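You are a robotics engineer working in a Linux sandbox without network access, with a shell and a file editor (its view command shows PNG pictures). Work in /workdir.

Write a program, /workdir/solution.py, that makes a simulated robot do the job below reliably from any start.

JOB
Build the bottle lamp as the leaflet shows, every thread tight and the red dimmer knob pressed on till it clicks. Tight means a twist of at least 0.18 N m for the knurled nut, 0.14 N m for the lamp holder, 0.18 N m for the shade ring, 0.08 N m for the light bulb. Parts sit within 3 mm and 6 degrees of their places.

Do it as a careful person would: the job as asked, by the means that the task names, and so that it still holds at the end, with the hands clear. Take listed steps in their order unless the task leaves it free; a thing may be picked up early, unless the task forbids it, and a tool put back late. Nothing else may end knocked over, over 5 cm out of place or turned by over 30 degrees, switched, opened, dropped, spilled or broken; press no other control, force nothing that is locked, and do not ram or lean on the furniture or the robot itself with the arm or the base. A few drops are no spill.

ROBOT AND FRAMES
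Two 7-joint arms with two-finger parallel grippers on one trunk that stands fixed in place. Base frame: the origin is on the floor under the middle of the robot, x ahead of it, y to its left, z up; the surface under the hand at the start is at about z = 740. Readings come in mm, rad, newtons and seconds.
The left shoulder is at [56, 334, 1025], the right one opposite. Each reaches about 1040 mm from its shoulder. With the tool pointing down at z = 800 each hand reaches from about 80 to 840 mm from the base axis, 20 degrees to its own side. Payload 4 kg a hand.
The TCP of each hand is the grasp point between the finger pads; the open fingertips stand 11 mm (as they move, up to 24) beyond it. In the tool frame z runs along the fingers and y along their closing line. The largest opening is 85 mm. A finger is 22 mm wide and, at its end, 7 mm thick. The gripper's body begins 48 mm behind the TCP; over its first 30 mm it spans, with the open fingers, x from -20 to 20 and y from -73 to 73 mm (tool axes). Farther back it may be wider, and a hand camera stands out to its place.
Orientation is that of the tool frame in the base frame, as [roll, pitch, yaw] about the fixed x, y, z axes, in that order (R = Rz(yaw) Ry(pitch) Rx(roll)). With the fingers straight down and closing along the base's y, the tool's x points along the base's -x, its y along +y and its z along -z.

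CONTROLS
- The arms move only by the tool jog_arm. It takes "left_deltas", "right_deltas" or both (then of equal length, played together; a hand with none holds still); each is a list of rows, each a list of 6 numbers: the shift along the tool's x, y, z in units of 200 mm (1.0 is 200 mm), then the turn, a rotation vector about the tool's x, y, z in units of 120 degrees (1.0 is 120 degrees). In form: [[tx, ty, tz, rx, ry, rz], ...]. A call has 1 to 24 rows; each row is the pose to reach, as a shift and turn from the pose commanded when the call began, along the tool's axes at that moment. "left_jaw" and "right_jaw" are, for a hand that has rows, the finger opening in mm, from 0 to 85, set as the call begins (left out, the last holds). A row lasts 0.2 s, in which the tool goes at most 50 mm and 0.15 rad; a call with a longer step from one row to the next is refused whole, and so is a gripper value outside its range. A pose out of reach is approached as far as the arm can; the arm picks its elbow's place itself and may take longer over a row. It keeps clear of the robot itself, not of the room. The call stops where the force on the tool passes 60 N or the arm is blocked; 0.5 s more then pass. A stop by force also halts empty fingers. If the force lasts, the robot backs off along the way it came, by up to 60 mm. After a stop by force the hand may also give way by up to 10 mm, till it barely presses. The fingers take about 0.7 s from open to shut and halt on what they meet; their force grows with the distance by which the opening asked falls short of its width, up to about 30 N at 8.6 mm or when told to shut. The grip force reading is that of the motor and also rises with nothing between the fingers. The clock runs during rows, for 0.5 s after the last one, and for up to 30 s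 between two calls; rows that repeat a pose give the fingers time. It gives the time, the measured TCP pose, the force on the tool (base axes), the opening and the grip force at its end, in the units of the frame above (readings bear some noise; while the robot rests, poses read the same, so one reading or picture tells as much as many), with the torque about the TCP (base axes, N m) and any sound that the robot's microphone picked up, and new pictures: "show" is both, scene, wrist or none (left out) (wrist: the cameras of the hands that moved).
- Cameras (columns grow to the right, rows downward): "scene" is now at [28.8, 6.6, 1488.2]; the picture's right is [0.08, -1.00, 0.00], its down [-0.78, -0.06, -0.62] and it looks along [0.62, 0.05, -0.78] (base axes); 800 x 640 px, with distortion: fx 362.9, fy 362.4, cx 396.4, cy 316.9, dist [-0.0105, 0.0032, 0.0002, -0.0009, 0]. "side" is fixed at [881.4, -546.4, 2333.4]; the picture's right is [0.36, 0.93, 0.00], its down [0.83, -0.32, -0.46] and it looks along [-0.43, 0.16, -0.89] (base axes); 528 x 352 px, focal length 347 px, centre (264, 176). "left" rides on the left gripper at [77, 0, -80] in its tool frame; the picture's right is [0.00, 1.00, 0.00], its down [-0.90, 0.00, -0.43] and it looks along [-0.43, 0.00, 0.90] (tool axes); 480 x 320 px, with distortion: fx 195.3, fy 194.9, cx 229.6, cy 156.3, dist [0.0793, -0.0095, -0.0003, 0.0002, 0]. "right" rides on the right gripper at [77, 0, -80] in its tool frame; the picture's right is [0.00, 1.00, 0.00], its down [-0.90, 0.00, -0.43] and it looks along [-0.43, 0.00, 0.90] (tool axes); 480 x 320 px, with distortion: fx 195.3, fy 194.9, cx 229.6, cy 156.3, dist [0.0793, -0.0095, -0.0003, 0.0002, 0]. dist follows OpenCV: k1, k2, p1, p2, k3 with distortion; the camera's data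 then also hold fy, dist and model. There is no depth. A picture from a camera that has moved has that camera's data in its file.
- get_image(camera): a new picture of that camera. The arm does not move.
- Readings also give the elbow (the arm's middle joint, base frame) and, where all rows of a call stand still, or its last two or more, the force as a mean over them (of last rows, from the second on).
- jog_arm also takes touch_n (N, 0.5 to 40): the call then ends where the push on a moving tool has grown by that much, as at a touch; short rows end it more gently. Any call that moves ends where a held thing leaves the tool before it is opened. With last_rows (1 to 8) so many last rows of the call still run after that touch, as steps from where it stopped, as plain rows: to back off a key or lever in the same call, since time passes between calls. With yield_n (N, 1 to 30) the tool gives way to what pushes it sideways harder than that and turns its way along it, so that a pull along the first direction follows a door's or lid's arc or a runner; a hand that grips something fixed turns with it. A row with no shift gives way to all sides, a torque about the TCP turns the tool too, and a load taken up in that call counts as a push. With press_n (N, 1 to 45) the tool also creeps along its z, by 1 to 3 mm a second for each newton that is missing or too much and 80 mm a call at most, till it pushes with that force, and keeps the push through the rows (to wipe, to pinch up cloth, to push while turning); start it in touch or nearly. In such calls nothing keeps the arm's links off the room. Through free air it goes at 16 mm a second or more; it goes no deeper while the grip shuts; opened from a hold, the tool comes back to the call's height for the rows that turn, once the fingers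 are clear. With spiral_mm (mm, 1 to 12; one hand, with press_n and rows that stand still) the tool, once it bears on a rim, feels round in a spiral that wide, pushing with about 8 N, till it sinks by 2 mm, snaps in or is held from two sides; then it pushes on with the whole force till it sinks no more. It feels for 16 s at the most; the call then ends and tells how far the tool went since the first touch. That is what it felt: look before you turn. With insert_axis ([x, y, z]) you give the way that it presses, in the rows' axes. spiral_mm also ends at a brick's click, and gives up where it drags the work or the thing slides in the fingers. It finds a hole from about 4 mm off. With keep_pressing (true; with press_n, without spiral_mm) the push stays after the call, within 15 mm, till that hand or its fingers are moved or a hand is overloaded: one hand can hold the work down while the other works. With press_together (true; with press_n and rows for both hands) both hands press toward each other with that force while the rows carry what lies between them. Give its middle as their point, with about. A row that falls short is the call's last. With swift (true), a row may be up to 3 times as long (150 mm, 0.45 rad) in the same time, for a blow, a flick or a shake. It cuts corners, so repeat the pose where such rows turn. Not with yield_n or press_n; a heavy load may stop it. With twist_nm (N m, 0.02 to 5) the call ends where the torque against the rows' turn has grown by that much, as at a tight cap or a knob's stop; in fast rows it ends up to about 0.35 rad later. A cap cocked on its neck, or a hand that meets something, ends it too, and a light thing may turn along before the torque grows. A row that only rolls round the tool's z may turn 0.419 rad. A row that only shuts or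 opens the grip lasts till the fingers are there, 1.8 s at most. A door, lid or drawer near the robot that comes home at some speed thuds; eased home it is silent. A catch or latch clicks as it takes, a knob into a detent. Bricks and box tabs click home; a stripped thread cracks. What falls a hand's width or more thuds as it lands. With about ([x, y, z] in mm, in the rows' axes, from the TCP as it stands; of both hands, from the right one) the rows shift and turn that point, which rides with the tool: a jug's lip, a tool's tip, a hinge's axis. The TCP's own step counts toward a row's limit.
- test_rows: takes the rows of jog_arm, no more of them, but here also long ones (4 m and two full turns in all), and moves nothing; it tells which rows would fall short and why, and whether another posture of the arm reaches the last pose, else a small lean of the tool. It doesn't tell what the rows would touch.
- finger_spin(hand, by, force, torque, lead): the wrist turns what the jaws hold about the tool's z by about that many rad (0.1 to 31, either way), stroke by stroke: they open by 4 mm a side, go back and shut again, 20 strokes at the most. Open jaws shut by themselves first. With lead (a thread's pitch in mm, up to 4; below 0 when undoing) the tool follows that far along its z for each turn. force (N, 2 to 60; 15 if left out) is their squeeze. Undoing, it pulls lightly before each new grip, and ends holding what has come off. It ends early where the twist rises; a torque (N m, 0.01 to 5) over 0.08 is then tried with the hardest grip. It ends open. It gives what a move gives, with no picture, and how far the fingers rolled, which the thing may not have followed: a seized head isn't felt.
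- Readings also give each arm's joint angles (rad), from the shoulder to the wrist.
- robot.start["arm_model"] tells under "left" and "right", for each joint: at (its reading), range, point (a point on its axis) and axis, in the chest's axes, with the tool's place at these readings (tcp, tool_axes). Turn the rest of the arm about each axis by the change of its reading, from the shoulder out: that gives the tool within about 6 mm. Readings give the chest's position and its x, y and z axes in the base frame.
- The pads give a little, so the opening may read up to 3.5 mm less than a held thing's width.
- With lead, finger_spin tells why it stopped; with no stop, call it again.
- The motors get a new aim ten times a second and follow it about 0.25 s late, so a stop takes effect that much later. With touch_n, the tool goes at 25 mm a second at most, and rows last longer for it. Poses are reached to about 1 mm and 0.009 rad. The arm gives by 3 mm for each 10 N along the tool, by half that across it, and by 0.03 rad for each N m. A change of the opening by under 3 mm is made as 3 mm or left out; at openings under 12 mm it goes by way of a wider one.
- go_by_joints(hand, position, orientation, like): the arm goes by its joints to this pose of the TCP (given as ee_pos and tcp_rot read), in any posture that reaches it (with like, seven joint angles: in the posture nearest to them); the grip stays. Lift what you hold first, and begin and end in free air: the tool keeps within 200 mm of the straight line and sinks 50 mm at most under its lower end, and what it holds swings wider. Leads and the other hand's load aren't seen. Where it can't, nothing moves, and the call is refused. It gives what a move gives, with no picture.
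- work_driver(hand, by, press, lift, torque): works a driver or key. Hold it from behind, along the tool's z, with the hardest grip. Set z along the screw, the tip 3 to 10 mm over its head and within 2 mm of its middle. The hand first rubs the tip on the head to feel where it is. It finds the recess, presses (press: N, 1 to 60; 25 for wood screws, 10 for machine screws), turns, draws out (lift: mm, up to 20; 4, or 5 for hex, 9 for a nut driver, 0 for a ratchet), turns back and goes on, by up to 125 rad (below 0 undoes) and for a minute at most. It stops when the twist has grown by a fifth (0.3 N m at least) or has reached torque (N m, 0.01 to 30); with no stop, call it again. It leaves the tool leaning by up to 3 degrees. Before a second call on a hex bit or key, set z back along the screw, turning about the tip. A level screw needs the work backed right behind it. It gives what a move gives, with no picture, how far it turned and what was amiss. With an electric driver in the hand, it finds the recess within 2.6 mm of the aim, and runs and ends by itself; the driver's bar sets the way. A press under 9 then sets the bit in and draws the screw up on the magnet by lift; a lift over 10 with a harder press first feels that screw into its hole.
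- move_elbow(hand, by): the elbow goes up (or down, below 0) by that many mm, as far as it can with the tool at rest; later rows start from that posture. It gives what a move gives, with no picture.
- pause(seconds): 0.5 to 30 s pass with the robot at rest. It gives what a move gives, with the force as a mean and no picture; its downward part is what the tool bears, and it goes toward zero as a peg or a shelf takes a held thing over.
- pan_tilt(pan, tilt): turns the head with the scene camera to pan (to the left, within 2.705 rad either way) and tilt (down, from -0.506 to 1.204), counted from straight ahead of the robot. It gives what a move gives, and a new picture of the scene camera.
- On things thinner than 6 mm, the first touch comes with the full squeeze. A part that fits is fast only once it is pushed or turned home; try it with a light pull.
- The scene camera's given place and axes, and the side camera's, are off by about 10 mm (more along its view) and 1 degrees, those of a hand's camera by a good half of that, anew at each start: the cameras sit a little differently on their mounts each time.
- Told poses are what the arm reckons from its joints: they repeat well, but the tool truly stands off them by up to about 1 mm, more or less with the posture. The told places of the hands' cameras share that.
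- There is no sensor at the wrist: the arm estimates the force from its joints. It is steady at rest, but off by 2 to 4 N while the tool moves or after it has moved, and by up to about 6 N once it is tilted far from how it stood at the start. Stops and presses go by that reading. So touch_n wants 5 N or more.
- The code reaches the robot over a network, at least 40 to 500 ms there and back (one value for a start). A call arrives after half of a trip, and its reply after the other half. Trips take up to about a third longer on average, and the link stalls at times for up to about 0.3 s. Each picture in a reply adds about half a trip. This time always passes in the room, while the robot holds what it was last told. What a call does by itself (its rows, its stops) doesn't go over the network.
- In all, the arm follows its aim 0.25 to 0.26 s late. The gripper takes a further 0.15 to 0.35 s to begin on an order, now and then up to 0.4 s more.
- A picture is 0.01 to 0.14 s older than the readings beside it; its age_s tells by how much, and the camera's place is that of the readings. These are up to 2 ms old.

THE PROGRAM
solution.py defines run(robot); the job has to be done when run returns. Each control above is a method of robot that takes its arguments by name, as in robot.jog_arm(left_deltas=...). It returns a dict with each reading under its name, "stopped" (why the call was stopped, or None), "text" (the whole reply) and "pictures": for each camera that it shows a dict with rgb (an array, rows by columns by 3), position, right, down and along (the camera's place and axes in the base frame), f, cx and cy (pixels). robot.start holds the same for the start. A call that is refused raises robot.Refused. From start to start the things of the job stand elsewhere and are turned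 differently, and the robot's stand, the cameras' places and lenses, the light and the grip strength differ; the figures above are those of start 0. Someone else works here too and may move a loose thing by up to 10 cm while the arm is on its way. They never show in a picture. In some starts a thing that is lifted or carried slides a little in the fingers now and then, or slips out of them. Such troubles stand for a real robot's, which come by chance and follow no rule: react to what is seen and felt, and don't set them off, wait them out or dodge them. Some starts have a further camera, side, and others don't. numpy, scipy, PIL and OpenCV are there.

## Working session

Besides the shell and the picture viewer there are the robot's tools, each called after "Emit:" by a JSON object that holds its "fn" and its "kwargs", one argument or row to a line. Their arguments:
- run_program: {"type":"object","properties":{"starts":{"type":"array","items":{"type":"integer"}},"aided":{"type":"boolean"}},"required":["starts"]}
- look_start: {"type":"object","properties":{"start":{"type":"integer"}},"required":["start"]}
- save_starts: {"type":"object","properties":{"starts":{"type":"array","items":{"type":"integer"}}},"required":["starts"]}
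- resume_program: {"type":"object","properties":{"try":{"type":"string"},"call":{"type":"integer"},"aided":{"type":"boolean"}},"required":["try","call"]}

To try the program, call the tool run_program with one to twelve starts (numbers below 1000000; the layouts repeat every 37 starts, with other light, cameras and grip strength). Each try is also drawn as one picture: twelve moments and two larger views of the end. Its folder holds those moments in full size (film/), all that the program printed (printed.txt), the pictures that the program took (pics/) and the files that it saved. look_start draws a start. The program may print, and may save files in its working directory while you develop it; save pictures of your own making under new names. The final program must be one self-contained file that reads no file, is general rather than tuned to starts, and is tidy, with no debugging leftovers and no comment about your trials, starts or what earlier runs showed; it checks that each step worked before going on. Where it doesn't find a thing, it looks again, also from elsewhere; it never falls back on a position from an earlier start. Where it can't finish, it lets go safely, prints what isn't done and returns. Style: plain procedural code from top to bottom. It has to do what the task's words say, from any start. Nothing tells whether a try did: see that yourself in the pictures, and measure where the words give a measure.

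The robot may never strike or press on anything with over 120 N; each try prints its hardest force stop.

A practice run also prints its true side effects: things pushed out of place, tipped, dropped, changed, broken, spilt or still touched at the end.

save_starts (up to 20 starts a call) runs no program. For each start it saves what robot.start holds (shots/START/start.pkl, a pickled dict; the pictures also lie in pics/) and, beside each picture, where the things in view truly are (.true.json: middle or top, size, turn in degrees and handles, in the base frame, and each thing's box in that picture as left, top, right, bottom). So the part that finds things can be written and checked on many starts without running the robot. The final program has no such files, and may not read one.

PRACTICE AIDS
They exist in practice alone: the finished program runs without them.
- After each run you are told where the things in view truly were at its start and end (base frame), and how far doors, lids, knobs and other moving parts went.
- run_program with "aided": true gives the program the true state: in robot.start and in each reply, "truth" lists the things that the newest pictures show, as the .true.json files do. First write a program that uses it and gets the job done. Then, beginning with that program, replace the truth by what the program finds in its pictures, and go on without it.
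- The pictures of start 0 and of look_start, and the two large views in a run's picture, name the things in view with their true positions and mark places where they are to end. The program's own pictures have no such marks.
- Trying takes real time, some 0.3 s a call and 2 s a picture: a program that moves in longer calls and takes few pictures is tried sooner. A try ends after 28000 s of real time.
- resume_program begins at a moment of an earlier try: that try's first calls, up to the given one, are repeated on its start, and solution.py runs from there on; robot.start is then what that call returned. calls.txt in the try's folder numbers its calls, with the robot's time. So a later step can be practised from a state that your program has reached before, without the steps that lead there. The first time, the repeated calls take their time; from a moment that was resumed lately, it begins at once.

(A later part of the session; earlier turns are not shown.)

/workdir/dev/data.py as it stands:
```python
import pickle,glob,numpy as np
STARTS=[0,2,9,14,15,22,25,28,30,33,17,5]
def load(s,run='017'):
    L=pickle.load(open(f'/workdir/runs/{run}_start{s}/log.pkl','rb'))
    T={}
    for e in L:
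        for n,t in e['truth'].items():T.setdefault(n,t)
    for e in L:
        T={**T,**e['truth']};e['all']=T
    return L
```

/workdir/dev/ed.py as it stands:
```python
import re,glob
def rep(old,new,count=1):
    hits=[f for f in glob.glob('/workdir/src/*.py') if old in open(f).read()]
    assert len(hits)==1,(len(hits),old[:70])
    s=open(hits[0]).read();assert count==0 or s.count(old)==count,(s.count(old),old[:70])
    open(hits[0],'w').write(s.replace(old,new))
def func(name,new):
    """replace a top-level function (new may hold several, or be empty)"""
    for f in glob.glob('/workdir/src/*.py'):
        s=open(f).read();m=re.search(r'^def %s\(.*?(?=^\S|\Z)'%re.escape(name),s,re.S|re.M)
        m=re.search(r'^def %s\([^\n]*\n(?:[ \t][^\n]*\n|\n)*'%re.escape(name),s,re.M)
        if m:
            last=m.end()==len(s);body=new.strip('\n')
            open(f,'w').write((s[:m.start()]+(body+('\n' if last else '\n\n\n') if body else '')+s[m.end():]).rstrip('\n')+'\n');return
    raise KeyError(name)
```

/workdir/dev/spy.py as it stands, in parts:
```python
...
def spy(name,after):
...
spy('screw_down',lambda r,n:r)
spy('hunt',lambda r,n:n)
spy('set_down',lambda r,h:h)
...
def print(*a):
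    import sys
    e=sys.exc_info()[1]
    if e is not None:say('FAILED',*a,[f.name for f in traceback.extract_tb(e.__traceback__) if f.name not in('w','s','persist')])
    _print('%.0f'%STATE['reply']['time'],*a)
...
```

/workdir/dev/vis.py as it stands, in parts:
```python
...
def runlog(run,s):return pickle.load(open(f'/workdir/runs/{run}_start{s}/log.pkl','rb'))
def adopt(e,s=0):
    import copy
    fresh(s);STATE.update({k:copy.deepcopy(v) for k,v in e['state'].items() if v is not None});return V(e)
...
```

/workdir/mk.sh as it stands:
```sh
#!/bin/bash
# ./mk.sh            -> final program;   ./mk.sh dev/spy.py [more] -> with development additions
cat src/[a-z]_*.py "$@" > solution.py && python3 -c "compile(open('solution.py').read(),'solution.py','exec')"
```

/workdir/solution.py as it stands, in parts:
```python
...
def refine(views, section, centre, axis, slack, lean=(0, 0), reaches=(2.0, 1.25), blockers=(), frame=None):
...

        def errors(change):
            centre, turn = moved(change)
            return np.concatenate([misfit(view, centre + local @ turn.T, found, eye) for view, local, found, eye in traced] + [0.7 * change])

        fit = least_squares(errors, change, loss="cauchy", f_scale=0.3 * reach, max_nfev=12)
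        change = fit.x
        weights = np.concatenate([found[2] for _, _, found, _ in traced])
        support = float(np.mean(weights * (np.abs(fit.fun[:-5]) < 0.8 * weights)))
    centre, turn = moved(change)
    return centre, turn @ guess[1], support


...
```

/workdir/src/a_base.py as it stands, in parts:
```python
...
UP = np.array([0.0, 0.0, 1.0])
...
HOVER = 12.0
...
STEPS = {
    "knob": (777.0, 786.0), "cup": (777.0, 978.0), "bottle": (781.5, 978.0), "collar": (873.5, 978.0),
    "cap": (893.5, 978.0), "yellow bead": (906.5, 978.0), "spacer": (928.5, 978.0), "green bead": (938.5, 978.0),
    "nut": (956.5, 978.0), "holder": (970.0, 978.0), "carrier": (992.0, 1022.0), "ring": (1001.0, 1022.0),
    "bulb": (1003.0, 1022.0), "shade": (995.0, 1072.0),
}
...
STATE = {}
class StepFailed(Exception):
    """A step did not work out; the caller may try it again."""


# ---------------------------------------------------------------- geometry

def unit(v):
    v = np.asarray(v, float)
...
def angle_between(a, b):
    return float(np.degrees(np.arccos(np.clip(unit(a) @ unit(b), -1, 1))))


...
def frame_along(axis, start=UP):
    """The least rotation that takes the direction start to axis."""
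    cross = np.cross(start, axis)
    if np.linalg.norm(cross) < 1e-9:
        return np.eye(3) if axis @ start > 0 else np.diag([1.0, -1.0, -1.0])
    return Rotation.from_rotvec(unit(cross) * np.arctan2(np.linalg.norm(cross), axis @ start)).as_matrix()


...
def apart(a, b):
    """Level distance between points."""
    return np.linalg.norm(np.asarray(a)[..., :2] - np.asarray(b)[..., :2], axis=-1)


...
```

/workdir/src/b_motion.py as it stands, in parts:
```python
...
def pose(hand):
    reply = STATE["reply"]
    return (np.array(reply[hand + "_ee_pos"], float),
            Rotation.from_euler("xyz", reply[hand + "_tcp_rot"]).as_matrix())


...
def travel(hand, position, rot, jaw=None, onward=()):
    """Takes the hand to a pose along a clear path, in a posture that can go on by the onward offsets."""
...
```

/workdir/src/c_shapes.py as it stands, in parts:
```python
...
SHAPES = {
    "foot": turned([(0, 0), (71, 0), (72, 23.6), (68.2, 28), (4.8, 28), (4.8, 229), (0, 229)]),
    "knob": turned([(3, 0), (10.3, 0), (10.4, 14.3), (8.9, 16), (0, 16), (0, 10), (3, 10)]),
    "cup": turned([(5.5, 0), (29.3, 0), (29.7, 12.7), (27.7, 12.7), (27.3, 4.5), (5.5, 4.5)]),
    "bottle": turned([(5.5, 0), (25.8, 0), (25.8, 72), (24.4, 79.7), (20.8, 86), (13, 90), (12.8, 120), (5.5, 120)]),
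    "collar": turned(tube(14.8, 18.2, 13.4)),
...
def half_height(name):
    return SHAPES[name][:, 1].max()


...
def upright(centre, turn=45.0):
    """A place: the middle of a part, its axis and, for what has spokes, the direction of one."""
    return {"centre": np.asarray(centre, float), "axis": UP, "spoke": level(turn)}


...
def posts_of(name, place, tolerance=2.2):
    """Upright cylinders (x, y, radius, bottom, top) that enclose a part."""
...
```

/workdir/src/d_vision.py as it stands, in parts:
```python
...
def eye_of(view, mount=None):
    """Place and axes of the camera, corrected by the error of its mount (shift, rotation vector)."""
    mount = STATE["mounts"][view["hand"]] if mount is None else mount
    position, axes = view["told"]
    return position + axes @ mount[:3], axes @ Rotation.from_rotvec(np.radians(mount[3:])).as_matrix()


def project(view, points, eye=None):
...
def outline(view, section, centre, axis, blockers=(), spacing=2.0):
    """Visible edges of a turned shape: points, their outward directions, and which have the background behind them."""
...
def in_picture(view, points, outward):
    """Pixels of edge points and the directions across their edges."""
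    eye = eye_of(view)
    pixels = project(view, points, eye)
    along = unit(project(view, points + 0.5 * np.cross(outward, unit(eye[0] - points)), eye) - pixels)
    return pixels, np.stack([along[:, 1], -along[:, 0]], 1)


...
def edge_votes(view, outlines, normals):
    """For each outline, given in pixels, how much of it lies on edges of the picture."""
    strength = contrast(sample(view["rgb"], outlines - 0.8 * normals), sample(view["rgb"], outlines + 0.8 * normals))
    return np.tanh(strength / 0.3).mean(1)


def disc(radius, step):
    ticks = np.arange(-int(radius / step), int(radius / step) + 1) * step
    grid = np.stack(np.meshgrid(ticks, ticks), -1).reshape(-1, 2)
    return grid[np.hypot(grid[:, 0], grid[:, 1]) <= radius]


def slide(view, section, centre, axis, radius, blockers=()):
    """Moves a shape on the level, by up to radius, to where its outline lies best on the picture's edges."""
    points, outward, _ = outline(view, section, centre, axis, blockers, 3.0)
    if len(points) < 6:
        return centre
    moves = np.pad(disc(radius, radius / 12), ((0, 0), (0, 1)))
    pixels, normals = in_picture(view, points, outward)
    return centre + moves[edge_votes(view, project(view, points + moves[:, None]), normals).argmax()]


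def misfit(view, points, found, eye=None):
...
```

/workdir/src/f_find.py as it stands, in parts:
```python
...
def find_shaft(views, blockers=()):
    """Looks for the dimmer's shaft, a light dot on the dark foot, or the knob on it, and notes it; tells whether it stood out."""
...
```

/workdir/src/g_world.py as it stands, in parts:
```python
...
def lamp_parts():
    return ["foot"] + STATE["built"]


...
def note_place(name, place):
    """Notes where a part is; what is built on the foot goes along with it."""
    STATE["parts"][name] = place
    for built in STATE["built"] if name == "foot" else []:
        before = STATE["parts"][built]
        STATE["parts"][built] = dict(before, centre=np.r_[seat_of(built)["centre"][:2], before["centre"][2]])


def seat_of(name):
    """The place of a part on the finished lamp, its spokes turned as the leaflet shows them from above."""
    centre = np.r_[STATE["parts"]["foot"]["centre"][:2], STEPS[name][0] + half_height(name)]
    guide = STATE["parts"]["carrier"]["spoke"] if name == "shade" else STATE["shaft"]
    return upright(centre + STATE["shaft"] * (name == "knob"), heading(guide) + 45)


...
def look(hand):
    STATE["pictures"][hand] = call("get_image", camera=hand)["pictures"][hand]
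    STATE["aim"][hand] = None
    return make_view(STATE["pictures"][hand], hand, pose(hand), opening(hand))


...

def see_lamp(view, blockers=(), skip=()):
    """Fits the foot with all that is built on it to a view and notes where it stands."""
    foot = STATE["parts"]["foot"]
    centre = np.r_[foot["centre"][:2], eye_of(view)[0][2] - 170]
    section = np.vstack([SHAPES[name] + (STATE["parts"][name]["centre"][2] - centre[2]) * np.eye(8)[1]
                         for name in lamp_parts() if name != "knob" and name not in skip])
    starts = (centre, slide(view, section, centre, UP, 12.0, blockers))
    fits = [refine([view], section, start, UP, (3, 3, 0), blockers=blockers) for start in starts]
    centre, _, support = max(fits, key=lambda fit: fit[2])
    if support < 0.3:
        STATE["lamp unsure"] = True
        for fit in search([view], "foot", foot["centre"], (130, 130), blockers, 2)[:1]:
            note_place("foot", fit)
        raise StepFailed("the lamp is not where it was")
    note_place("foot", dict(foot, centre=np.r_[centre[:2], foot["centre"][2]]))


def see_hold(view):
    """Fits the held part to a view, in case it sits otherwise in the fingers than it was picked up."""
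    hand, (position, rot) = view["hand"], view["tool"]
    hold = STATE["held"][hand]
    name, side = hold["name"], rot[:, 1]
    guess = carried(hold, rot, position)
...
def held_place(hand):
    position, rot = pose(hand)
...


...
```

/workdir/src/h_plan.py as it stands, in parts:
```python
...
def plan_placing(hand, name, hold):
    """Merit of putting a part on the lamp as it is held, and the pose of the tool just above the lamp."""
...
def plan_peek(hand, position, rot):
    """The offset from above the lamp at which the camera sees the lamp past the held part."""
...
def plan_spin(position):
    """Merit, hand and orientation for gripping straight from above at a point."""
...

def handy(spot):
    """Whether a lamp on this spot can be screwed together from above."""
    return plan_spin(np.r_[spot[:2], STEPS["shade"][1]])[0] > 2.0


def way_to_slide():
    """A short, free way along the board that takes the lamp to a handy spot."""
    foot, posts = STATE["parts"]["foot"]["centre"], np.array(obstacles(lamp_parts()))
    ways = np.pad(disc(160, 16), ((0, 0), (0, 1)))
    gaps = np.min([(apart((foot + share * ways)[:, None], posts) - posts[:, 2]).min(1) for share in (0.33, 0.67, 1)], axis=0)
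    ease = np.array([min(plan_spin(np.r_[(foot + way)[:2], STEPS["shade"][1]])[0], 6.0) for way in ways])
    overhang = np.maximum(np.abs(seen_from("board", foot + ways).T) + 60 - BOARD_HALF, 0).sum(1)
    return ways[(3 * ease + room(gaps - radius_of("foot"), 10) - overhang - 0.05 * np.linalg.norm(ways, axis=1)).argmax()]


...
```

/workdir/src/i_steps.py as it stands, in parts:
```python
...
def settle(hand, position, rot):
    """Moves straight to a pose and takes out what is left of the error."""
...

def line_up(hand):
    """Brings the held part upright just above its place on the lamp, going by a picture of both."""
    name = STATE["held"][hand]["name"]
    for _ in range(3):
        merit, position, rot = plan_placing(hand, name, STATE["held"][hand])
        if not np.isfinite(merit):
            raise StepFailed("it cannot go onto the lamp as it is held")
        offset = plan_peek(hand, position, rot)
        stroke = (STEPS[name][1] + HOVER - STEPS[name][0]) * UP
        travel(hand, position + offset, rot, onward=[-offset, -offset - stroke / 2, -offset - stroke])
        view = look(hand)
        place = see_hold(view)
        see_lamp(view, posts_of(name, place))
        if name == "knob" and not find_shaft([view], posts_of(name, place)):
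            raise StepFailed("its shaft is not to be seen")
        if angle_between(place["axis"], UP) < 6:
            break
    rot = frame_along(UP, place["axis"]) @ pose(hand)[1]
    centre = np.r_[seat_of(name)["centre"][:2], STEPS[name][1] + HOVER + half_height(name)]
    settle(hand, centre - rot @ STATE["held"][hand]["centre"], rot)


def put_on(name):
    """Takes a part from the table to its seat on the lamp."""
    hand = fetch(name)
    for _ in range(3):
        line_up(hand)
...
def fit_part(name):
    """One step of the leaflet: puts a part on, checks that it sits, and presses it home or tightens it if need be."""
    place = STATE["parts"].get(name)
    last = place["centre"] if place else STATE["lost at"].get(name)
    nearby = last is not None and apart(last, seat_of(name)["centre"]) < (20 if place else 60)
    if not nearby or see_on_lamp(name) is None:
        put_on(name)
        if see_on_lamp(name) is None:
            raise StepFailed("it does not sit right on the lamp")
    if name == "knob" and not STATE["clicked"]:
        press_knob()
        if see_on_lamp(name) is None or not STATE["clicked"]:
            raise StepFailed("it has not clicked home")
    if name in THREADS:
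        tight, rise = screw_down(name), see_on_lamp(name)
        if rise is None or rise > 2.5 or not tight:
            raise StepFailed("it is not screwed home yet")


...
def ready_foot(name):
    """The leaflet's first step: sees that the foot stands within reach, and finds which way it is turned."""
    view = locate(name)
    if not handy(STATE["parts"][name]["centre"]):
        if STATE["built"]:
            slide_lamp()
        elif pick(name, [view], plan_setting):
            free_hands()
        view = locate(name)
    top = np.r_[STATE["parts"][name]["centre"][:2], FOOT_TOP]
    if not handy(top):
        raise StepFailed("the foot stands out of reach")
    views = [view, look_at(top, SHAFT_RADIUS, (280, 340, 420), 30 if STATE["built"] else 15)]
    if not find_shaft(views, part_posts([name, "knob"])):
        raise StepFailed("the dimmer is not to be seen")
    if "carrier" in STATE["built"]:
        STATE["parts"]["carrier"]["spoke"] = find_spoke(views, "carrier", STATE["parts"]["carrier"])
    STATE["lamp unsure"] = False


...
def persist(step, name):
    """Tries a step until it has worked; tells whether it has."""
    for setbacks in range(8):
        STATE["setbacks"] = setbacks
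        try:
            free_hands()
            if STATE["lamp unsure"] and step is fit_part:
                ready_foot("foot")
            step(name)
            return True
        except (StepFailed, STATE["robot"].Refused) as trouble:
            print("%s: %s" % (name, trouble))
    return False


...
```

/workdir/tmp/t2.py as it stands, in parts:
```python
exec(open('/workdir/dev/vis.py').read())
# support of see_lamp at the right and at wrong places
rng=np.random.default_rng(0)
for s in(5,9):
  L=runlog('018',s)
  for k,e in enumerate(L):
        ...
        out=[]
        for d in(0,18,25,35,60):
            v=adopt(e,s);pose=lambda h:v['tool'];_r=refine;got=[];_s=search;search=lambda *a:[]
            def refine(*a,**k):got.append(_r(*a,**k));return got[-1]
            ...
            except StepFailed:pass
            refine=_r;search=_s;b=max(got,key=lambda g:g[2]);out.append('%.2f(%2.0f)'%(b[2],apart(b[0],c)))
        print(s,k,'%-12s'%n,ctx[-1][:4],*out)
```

```bash
cd /workdir; export OMP_NUM_THREADS=1 OPENBLAS_NUM_THREADS=1
grep -n "slide(" src/*.py
cat > tmp/e6.py <<'EOF'
import sys;sys.path.insert(0,'/workdir/dev')
from ed import *
func('slide','''
def slide(view, section, centre, axis, radius, blockers=()):
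    """Moves a shape on the level, by up to radius, to where its outline lies best on the picture's edges; gives how well, and where."""
    points, outward, _ = outline(view, section, centre, axis, blockers, 3.0)
    if len(points) < 25:
        return 0.0, centre
    moves = np.pad(disc(radius, radius / 12), ((0, 0), (0, 1)))
    votes = edge_votes(view, project(view, points + moves[:, None]), in_picture(view, points, outward)[1])
    return votes.max() * len(points) ** 0.25, centre + moves[votes.argmax()]
''')
func('see_lamp','''
def see_lamp(view, blockers=(), skip=()):
    """Fits the foot with all that is built on it to a view and notes where it stands."""
    foot = STATE["parts"]["foot"]
    expected = np.r_[foot["centre"][:2], eye_of(view)[0][2] - 170]
    section = np.vstack([SHAPES[name] + (STATE["parts"][name]["centre"][2] - expected[2]) * np.eye(8)[1]
                         for name in lamp_parts() if name != "knob" and name not in skip])
    for reach in (0, 120):
        tries = [slide(view, section, expected + [x, y, 0], UP, 12.0, blockers) for x, y in disc(reach, 17.0)]
        starts = [expected] + [start for _, start in sorted(tries, key=lambda entry: -entry[0])[:4]]
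        centre, _, support = max((refine([view], section, start, UP, (3, 3, 0), blockers=blockers) for start in starts),
                                 key=lambda fit: fit[2])
        if support > 0.52 and apart(centre, expected) < 5:
            break
    moved = apart(centre, expected) > 10
    if support < (0.5 if moved else 0.35):
        STATE["lamp unsure"] = True
        raise StepFailed("the lamp is not where it was")
    note_place("foot", dict(foot, centre=np.r_[centre[:2], foot["centre"][2]]))
    if moved:
        raise LampMoved("the lamp has been moved")
''')
rep('''    """A step did not work out; the caller may try it again."""
''','''    """A step did not work out; the caller may try it again."""


class LampMoved(StepFailed):
    """The lamp was found elsewhere than expected, and its new place has been noted."""
''')
func('line_up','''
def line_up(hand):
    """Brings the held part upright just above its place on the lamp, going by a picture of both."""
    name = STATE["held"][hand]["name"]
    for _ in range(4):
        merit, position, rot = plan_placing(hand, name, STATE["held"][hand])
        if not np.isfinite(merit):
            break
        offset = plan_peek(hand, position, rot)
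        stroke = (STEPS[name][1] + HOVER - STEPS[name][0]) * UP
        travel(hand, position + offset, rot, onward=[-offset, -offset - stroke / 2, -offset - stroke])
        view = look(hand)
        place = see_hold(view)
        try:
            see_lamp(view, posts_of(name, place))
        except LampMoved:
            continue
        if name == "knob" and not find_shaft([view], posts_of(name, place)):
            raise StepFailed("its shaft is not to be seen")
        if angle_between(place["axis"], UP) < 8:
            rot = frame_along(UP, place["axis"]) @ pose(hand)[1]
            centre = np.r_[seat_of(name)["centre"][:2], STEPS[name][1] + HOVER + half_height(name)]
            settle(hand, centre - rot @ STATE["held"][hand]["centre"], rot)
            return
    raise StepFailed("it cannot go onto the lamp as it is held")
''')
rep('''            if STATE["lamp unsure"] and step is fit_part:
                ready_foot("foot")
''','')
rep('''    place = STATE["parts"].get(name)
    last = place''','''    if STATE["lamp unsure"] or not handy(STATE["parts"]["foot"]["centre"], 0.5):
        ready_foot("foot")
    place = STATE["parts"].get(name)
    last = place''')
rep('''def handy(spot):
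    """Whether a lamp on this spot can be screwed together from above."""
    return plan_spin(np.r_[spot[:2], STEPS["shade"][1]])[0] > 2.0
''','''def ease_at(spot):
    """How easily a lamp on this spot can be screwed together from above: up to 10, or -inf."""
    return plan_spin(np.r_[spot[:2], STEPS["shade"][1]])[0]
''')
rep('not handy(STATE["parts"]["foot"]["centre"], 0.5)','ease_at(STATE["parts"]["foot"]["centre"]) < -1')
rep('not handy(STATE["parts"][name]["centre"]):','ease_at(STATE["parts"][name]["centre"]) < 2:')
rep('if not handy(top):','if ease_at(top) < 0:')
rep('min(plan_spin(np.r_[(foot + way)[:2], STEPS["shade"][1]])[0], 6.0)','min(ease_at(foot + way), 6.0)')
EOF
python3 tmp/e6.py
sed -i 's/for d in(0,18,25,35,60):/for d in(0,18,35,60,100):/; s/;_s=search;search=lambda \*a:\[\]//; s/search=_s;//; s/for s in(5,9):/for s in[int(sys.argv[1])]:/' tmp/t2.py
sed -i 's/^    if ctx\[-1:\] in.*/    if ctx[-1:] in(["line_up"],["screw_down"]) and n in STEPS and L[k-1]["ctx"]!=ctx and not(s==9 and 34<k<60):/' tmp/t2.py
(time python3 tmp/t2.py 5 > tmp/o1.txt 2>&1 &  python3 tmp/t2.py 9 > tmp/o2.txt 2>&1; wait); cat tmp/o1.txt tmp/o2.txt
```

```text
src/d_vision.py:228:def slide(view, section, centre, axis, radius, blockers=()):
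src/g_world.py:192:    starts = (centre, slide(view, section, centre, UP, 12.0, blockers))
src/h_plan.py:146:def way_to_slide():
src/i_steps.py:262:    way, before = way_to_slide(), STATE["parts"]["foot"]["centre"]
5 14 knob         line 0.84( 1) 0.87( 1) 0.82( 1) 0.87( 1) 0.82( 1)
5 20 cup          line 0.77( 0) 1.00(79) 1.00(73) 1.00(74) 0.80( 0)
5 24 bottle       line 0.71( 1) 0.72( 1) 0.72( 1) 0.71( 1) 0.71( 1)
5 29 collar       line 0.81( 1) 0.81( 1) 0.81( 1) 0.81( 1) 0.82( 1)
5 37 cap          line 0.70( 1) 0.70( 1) 0.70( 1) 0.70( 1) 0.69( 1)
5 42 yellow bead  line 0.66( 1) 0.65( 2) 0.64( 1) 0.65( 2) 0.66( 1)
5 46 spacer       line 0.68( 1) 0.68( 1) 0.68( 1) 0.69( 1) 0.67( 1)
5 51 green bead   line 0.83( 2) 0.84( 2) 0.84( 2) 0.83( 2) 0.84( 2)
5 55 nut          line 0.70( 0) 0.70( 0) 0.70( 0) 0.70( 0) 0.70( 0)
5 57 nut          scre 0.71( 0) 0.72( 0) 0.71( 0) 0.71( 0) 0.71( 0)
5 61 holder       line 0.73( 2) 0.72( 2) 0.73( 1) 0.73( 1) 0.72( 1)
5 63 holder       scre 0.62( 1) 0.62( 1) 0.62( 1) 0.62( 1) 0.62( 1)
5 69 carrier      line 0.78( 2) 0.78( 2) 0.78( 2) 0.78( 2) 0.78( 2)
5 74 ring         line 0.79( 0) 0.79( 0) 0.79( 0) 0.79( 0) 0.79( 0)
5 76 ring         scre 0.57( 0) 0.56( 0) 0.57( 0) 0.57( 0) 0.56( 0)
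5 81 bulb         line 0.62( 1) 0.63( 1) 0.63( 1) 0.63( 1) 0.63( 2)
5 83 bulb         scre 0.59( 0) 0.59( 0) 0.60( 0) 0.59( 0) 0.59( 0)
5 87 shade        line 0.67( 0) 0.66( 1) 0.67( 0) 0.68( 0) 0.68( 0)
9 12 knob         line 0.97( 1) 0.97( 1) 0.97( 1) 0.97( 1) 0.97( 1)
9 16 cup          line 0.92( 0) 0.92( 0) 0.92( 0) 0.90( 0) 0.92( 0)
9 20 bottle       line 0.82( 2) 0.83( 2) 0.83( 2) 0.83( 2) 0.83( 2)
9 25 collar       line 0.74( 1) 0.74( 1) 0.74( 1) 0.74( 1) 0.74( 1)
9 29 cap          line 0.75( 1) 0.75( 1) 0.74( 1) 0.75( 1) 0.75( 1)
9 33 yellow bead  line 0.71( 1) 0.72( 1) 0.72( 1) 0.72( 0) 0.71( 1)
9 60 yellow bead  line 0.95( 2) 0.95( 2) 0.96( 2) 0.96( 2) 0.95( 2)
9 65 spacer       line 0.72( 0) 0.72( 0) 0.72( 0) 0.72( 0) 0.72( 0)
9 69 green bead   line 0.86( 1) 0.86( 1) 0.87( 1) 0.86( 1) 0.86( 1)
9 73 nut          line 0.70( 1) 0.69( 1) 0.72( 1) 0.70( 1) 0.71( 1)
9 75 nut          scre 0.76( 1) 0.76( 1) 0.76( 1) 0.77( 1) 0.75( 1)
9 79 holder       line 0.85( 0) 0.85( 0) 0.85( 0) 0.86( 0) 0.85( 0)
9 82 holder       scre 0.64( 2) 0.64( 2) 0.63( 2) 0.63( 2) 0.64( 2)
9 86 carrier      line 0.78( 1) 0.78( 1) 0.78( 1) 0.79( 1) 0.79( 1)
9 90 ring         line 0.79( 1) 0.79( 1) 0.80( 1) 0.80( 1) 0.78( 1)
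9 92 ring         scre 0.62( 1) 0.62( 1) 0.61( 1) 0.61( 1) 0.61( 1)
9 95 ring         scre 0.62( 1) 0.62( 0) 0.62( 0) 0.62( 0) 0.61( 0)
9 100 bulb         line 0.75( 1) 0.75( 1) 0.74( 1) 0.75( 1) 0.75( 1)
9 103 bulb         scre 0.67( 1) 0.66( 1) 0.66( 1) 0.67( 1) 0.67( 1)
9 119 shade        line 0.64( 0) 0.65( 2) 0.64( 0) 0.64( 1) 0.63( 0)
real	8m36.695s
user	7m23.490s
sys	1m9.599s
```

```bash
cd /workdir; export OMP_NUM_THREADS=1 OPENBLAS_NUM_THREADS=1
cat > tmp/t1.py <<'EOF'
exec(open('/workdir/dev/vis.py').read())
L=runlog('018',5);e=L[20];v=adopt(e,5);pose=lambda h:v['tool'];_r=refine
def refine(*a,**k):
    r=_r(*a,**k);print(r[0],'%.2f'%r[2],len(outline(v,a[1],r[0],UP,k['blockers'])[0]));return r
c=np.array(e['all']['lamp foot']['centre'],float);print(c)
note_place('foot',upright(c+[25,0,0]))
try:see_lamp(v,posts_of('cup',held_place(v['hand'])))
except StepFailed as x:print(x)
EOF
python3 tmp/t1.py
```

```text
[566.  43. 863.]
[589.9   44.82 983.03] 0.20 61
[584.41  53.68 983.03] 0.29 41
[589.9   44.82 983.03] 0.20 61
[566.48  43.08 983.03] 0.77 90
[566.36 116.75 983.03] 1.00 15
[571.23 119.   983.03] 1.00 14
[566.48  43.08 983.03] 0.77 90
the lamp has been moved
```

```bash
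cd /workdir; export OMP_NUM_THREADS=1 OPENBLAS_NUM_THREADS=1
cat > tmp/e7.py <<'EOF'
import sys;sys.path.insert(0,'/workdir/dev')
from ed import *
rep("support = float(np.mean(weights * (np.abs(fit.fun[:-5]) < 0.8 * weights)))","support = float(np.sum(weights * (np.abs(fit.fun[:-5]) < 0.8 * weights))) / max(len(weights), 35)")
rep("    if len(points) < 25:\n        return 0.0, centre","    if len(points) < 15:\n        return 0.0, centre")
EOF
python3 tmp/e7.py; python3 tmp/t1.py | tail -4
python3 - <<'EOF'
s=open('/workdir/dev/spy.py').read()
s=s.replace("spy('hunt',","spy('slide_lamp',lambda r:'')\nspy('hunt',")
open('/workdir/dev/spy.py','w').write(s)
EOF
./mk.sh dev/spy.py && python3 -m pyflakes solution.py 2>/dev/null | head; timeout 500 python3 tmp/plan.py 3 2>&1 | tail -20 | cut -c1-160
```

```text
[566.36 116.75 983.03] 0.46 15
[571.23 119.   983.03] 0.46 14
[566.48  43.08 983.03] 0.77 90
the lamp has been moved
Traceback (most recent call last):
  File "/workdir/tmp/plan.py", line 22, in <module>
    if not handy(STATE['parts']['foot']['centre']):
           ^^^^^
NameError: name 'handy' is not defined
```

Emit:
{"fn": "run_program", "kwargs": {
  "starts": [1,3,4,6,7,8,10,15,17,22,28,33],
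  "aided": true
}}

```text
start 1: the program crashed; ended at 0 s after 0 calls; force stops 0; side effects: none; picture: runs/019_start1/film.png
truly, at the start (base frame, mm): lamp foot middle [462.0, 39.0, 863.0], turned -179.0 degrees; brass foot cup middle [474.0, 327.0, 755.0], turned -74.0 degrees; drilled bottle middle [622.0, 232.0, 809.0], turned -90.0 degrees; twine collar middle [494.0, 421.0, 756.0], turned 6.0 degrees; brass neck cap middle [451.0, 216.0, 755.0], turned -95.0 degrees; yellow wooden bead middle [437.0, 455.0, 760.0], turned -30.0 degrees; white spacer middle [409.0, 394.0, 754.0], turned 62.0 degrees; green wooden bead middle [614.0, 463.0, 758.0], turned 99.0 degrees; shade carrier middle [412.0, -298.0, 755.0], turned 108.0 degrees; lamp shade middle [608.0, -343.0, 807.0], turned 93.0 degrees; knurled nut middle [597.0, 308.0, 754.0], turned 21.0 degrees; lamp holder middle [543.0, -184.0, 768.0], turned -85.0 degrees; shade ring middle [641.0, -122.0, 755.0], turned -62.0 degrees; light bulb middle [587.0, -36.0, 765.0], turned 53.0 degrees; dimmer knob middle [666.0, 19.0, 757.0], turned -167.0 degrees; lamp project board middle [522.0, 72.0, 752.0], turned -90.0 degrees
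truly, at the end (base frame, mm): lamp foot middle [462.0, 39.0, 863.0], turned -179.0 degrees; brass foot cup middle [474.0, 327.0, 755.0], turned -74.0 degrees; drilled bottle middle [622.0, 232.0, 809.0], turned -90.0 degrees; twine collar middle [494.0, 421.0, 756.0], turned 6.0 degrees; brass neck cap middle [451.0, 216.0, 755.0], turned -95.0 degrees; yellow wooden bead middle [437.0, 455.0, 760.0], turned -30.0 degrees; white spacer middle [409.0, 394.0, 754.0], turned 62.0 degrees; green wooden bead middle [614.0, 463.0, 758.0], turned 99.0 degrees; shade carrier middle [412.0, -298.0, 755.0], turned 108.0 degrees; lamp shade middle [608.0, -343.0, 807.0], turned 93.0 degrees; knurled nut middle [597.0, 308.0, 754.0], turned 21.0 degrees; lamp holder middle [543.0, -184.0, 768.0], turned -85.0 degrees; shade ring middle [641.0, -122.0, 755.0], turned -62.0 degrees; light bulb middle [587.0, -36.0, 765.0], turned 53.0 degrees; dimmer knob middle [666.0, 19.0, 757.0], turned -167.0 degrees; lamp project board middle [522.0, 72.0, 752.0], turned -90.0 degrees
^
  File "solution.py", line 2158, in run
    while steps and persist(*steps[0]):
                    ~~~~~~~^^^^^^^^^^^
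  File "solution.py", line 2236, in persist
    STATE['step']=name;say('STEP',name);return _persist(step,name)
                       ~~~^^^^^^^^^^^^^
  File "solution.py", line 2169, in say
    def say(*a):print('%6.0f'%STATE['reply']['time'],*a,file=DET,flush=True)
                ~~~~~^^^^^^^^^^^^^^^^^^^^^^^^^^^^^^^^^^^^^^^^^^^^^^^^^^^^^^^
TypeError: print() got an unexpected keyword argument 'file'

During handling of the above exception, another exception occurred:

Traceback (most recent call last):
  File "solution.py", line 2247, in run
    except Exception:print(traceback.format_exc()[-1500:]);say(traceback.format_exc())
                     ~~~~~^^^^^^^^^^^^^^^^^^^^^^^^^^^^^^^^
  File "solution.py", line 2241, in print
    if e is not None:say('FAILED',*a,[f.name for f in traceback.extract_tb(e.__traceback__) if f.name not in('w','s','persist')])
                     ~~~^^^^^^^^^^^^^^^^^^^^^^^^^^^^^^^^^^^^^^^^^^^^^^^^^^^^^^^^^^^^^^^^^^^^^^^^^^^^^^^^^^^^^^^^^^^^^^^^^^^^^^^^^
  File "solution.py", line 2169, in say
    def say(*a):print('%6.0f'%STATE['reply']['time'],*a,file=DET,flush=True)
                ~~~~~^^^^^^^^^^^^^^^^^^^^^^^^^^^^^^^^^^^^^^^^^^^^^^^^^^^^^^^
TypeError: print() got an unexpected keyword argument 'file'

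During handling of the above exception, another exception occurred:

Traceback (most recent call last):
  File "solution.py", line 2249, in run
    print('robot time %.0f, cpu %.0f'%(STATE['reply']['time'],time.process_time()));pickle.dump(LOG,open('log.pkl','wb'))
    ~~~~~^^^^^^^^^^^^^^^^^^^^^^^^^^^^^^^^^^^^^^^^^^^^^^^^^^^^^^^^^^^^^^^^^^^^^^^^^^
  File "solution.py", line 2241, in print
    if e is not None:say('FAILED',*a,[f.name for f in traceback.extract_tb(e.__traceback__) if f.name not in('w','s','persist')])
                     ~~~^^^^^^^^^^^^^^^^^^^^^^^^^^^^^^^^^^^^^^^^^^^^^^^^^^^^^^^^^^^^^^^^^^^^^^^^^^^^^^^^^^^^^^^^^^^^^^^^^^^^^^^^^
  File "solution.py", line 2169, in say
    def say(*a):print('%6.0f'%STATE['reply']['time'],*a,file=DET,flush=True)
                ~~~~~^^^^^^^^^^^^^^^^^^^^^^^^^^^^^^^^^^^^^^^^^^^^^^^^^^^^^^^
TypeError: print() got an unexpected keyword argument 'file'

start 3: the program crashed; ended at 0 s after 0 calls; force stops 0; side effects: none; picture: runs/019_start3/film.png
truly, at the start (base frame, mm): lamp foot middle [519.0, 106.0, 863.0], turned -4.0 degrees; brass foot cup middle [431.0, 254.0, 755.0], turned -59.0 degrees; drilled bottle middle [572.0, 232.0, 809.0], turned -90.0 degrees; twine collar middle [534.0, 324.0, 756.0], turned 89.0 degrees; brass neck cap middle [316.0, 268.0, 755.0], turned -3.0 degrees; yellow wooden bead middle [360.0, 384.0, 760.0], turned -162.0 degrees; white spacer middle [559.0, 406.0, 754.0], turned 12.0 degrees; green wooden bead middle [411.0, 465.0, 758.0], turned 138.0 degrees; shade carrier middle [351.0, -295.0, 755.0], turned -128.0 degrees; lamp shade middle [616.0, -213.0, 807.0], turned -8.0 degrees; knurled nut middle [532.0, 485.0, 754.0], turned -85.0 degrees; lamp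 holder middle [362.0, -114.0, 768.0], turned 160.0 degrees; shade ring middle [646.0, -7.0, 754.0], turned -74.0 degrees; light bulb middle [398.0, -32.0, 765.0], turned 69.0 degrees; dimmer knob middle [635.0, 75.0, 757.0], turned -135.0 degrees; lamp project board middle [472.0, 72.0, 752.0], turned -90.0 degrees
truly, at the end (base frame, mm): lamp foot middle [519.0, 106.0, 863.0], turned -4.0 degrees; brass foot cup middle [431.0, 254.0, 755.0], turned -59.0 degrees; drilled bottle middle [572.0, 232.0, 809.0], turned -90.0 degrees; twine collar middle [534.0, 324.0, 756.0], turned 89.0 degrees; brass neck cap middle [316.0, 268.0, 755.0], turned -3.0 degrees; yellow wooden bead middle [360.0, 384.0, 760.0], turned -162.0 degrees; white spacer middle [559.0, 406.0, 754.0], turned 12.0 degrees; green wooden bead middle [411.0, 465.0, 758.0], turned 138.0 degrees; shade carrier middle [351.0, -295.0, 755.0], turned -128.0 degrees; lamp shade middle [616.0, -213.0, 807.0], turned -8.0 degrees; knurled nut middle [532.0, 485.0, 754.0], turned -85.0 degrees; lamp holder middle [362.0, -114.0, 768.0], turned 160.0 degrees; shade ring middle [646.0, -7.0, 754.0], turned -74.0 degrees; light bulb middle [398.0, -32.0, 765.0], turned 69.0 degrees; dimmer knob middle [635.0, 75.0, 757.0], turned -135.0 degrees; lamp project board middle [472.0, 72.0, 752.0], turned -90.0 degrees
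^
  File "solution.py", line 2158, in run
    while steps and persist(*steps[0]):
                    ~~~~~~~^^^^^^^^^^^
  File "solution.py", line 2236, in persist
    STATE['step']=name;say('STEP',name);return _persist(step,name)
                       ~~~^^^^^^^^^^^^^
  File "solution.py", line 2169, in say
    def say(*a):print('%6.0f'%STATE['reply']['time'],*a,file=DET,flush=True)
                ~~~~~^^^^^^^^^^^^^^^^^^^^^^^^^^^^^^^^^^^^^^^^^^^^^^^^^^^^^^^
TypeError: print() got an unexpected keyword argument 'file'

During handling of the above exception, another exception occurred:

Traceback (most recent call last):
  File "solution.py", line 2247, in run
    except Exception:print(traceback.format_exc()[-1500:]);say(traceback.format_exc())
                     ~~~~~^^^^^^^^^^^^^^^^^^^^^^^^^^^^^^^^
  File "solution.py", line 2241, in print
    if e is not None:say('FAILED',*a,[f.name for f in traceback.extract_tb(e.__traceback__) if f.name not in('w','s','persist')])
                     ~~~^^^^^^^^^^^^^^^^^^^^^^^^^^^^^^^^^^^^^^^^^^^^^^^^^^^^^^^^^^^^^^^^^^^^^^^^^^^^^^^^^^^^^^^^^^^^^^^^^^^^^^^^^
  File "solution.py", line 2169, in say
    def say(*a):print('%6.0f'%STATE['reply']['time'],*a,file=DET,flush=True)
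                ~~~~~^^^^^^^^^^^^^^^^^^^^^^^^^^^^^^^^^^^^^^^^^^^^^^^^^^^^^^^
TypeError: print() got an unexpected keyword argument 'file'

During handling of the above exception, another exception occurred:

Traceback (most recent call last):
  File "solution.py", line 2249, in run
    print('robot time %.0f, cpu %.0f'%(STATE['reply']['time'],time.process_time()));pickle.dump(LOG,open('log.pkl','wb'))
    ~~~~~^^^^^^^^^^^^^^^^^^^^^^^^^^^^^^^^^^^^^^^^^^^^^^^^^^^^^^^^^^^^^^^^^^^^^^^^^^
  File "solution.py", line 2241, in print
    if e is not None:say('FAILED',*a,[f.name for f in traceback.extract_tb(e.__traceback__) if f.name not in('w','s','persist')])
                     ~~~^^^^^^^^^^^^^^^^^^^^^^^^^^^^^^^^^^^^^^^^^^^^^^^^^^^^^^^^^^^^^^^^^^^^^^^^^^^^^^^^^^^^^^^^^^^^^^^^^^^^^^^^^
  File "solution.py", line 2169, in say
    def say(*a):print('%6.0f'%STATE['reply']['time'],*a,file=DET,flush=True)
                ~~~~~^^^^^^^^^^^^^^^^^^^^^^^^^^^^^^^^^^^^^^^^^^^^^^^^^^^^^^^
TypeError: print() got an unexpected keyword argument 'file'

start 4: the program crashed; ended at 0 s after 0 calls; force stops 0; side effects: none; picture: runs/019_start4/film.png
truly, at the start (base frame, mm): lamp foot middle [630.0, -23.0, 863.0], turned 134.0 degrees; brass foot cup middle [581.0, 146.0, 755.0], turned -77.0 degrees; drilled bottle middle [672.0, 132.0, 809.0], turned -90.0 degrees; twine collar middle [432.0, 234.0, 756.0], turned 82.0 degrees; brass neck cap middle [564.0, 370.0, 755.0], turned 11.0 degrees; yellow wooden bead middle [415.0, 178.0, 760.0], turned -130.0 degrees; white spacer middle [579.0, 226.0, 754.0], turned -59.0 degrees; green wooden bead middle [465.0, 336.0, 758.0], turned -85.0 degrees; shade carrier middle [497.0, -434.0, 755.0], turned -17.0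 degrees; lamp shade middle [715.0, -408.0, 806.0], turned -170.0 degrees; knurled nut middle [656.0, 287.0, 754.0], turned -71.0 degrees; lamp holder middle [440.0, -106.0, 768.0], turned 72.0 degrees; shade ring middle [396.0, -239.0, 753.0], turned 118.0 degrees; light bulb middle [683.0, -218.0, 765.0], turned -172.0 degrees; dimmer knob middle [578.0, -191.0, 757.0], turned -40.0 degrees; lamp project board middle [572.0, -28.0, 752.0], turned -90.0 degrees
truly, at the end (base frame, mm): lamp foot middle [630.0, -23.0, 863.0], turned 134.0 degrees; brass foot cup middle [581.0, 146.0, 755.0], turned -77.0 degrees; drilled bottle middle [672.0, 132.0, 809.0], turned -90.0 degrees; twine collar middle [432.0, 234.0, 756.0], turned 82.0 degrees; brass neck cap middle [564.0, 370.0, 755.0], turned 11.0 degrees; yellow wooden bead middle [415.0, 178.0, 760.0], turned -130.0 degrees; white spacer middle [579.0, 226.0, 754.0], turned -59.0 degrees; green wooden bead middle [465.0, 336.0, 758.0], turned -85.0 degrees; shade carrier middle [497.0, -434.0, 755.0], turned -17.0 degrees; lamp shade middle [715.0, -408.0, 806.0], turned -170.0 degrees; knurled nut middle [656.0, 287.0, 754.0], turned -71.0 degrees; lamp holder middle [440.0, -106.0, 768.0], turned 72.0 degrees; shade ring middle [396.0, -239.0, 753.0], turned 118.0 degrees; light bulb middle [683.0, -218.0, 765.0], turned -172.0 degrees; dimmer knob middle [578.0, -191.0, 757.0], turned -40.0 degrees; lamp project board middle [572.0, -28.0, 752.0], turned -90.0 degrees
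^
  File "solution.py", line 2158, in run
    while steps and persist(*steps[0]):
                    ~~~~~~~^^^^^^^^^^^
  File "solution.py", line 2236, in persist
    STATE['step']=name;say('STEP',name);return _persist(step,name)
                       ~~~^^^^^^^^^^^^^
  File "solution.py", line 2169, in say
    def say(*a):print('%6.0f'%STATE['reply']['time'],*a,file=DET,flush=True)
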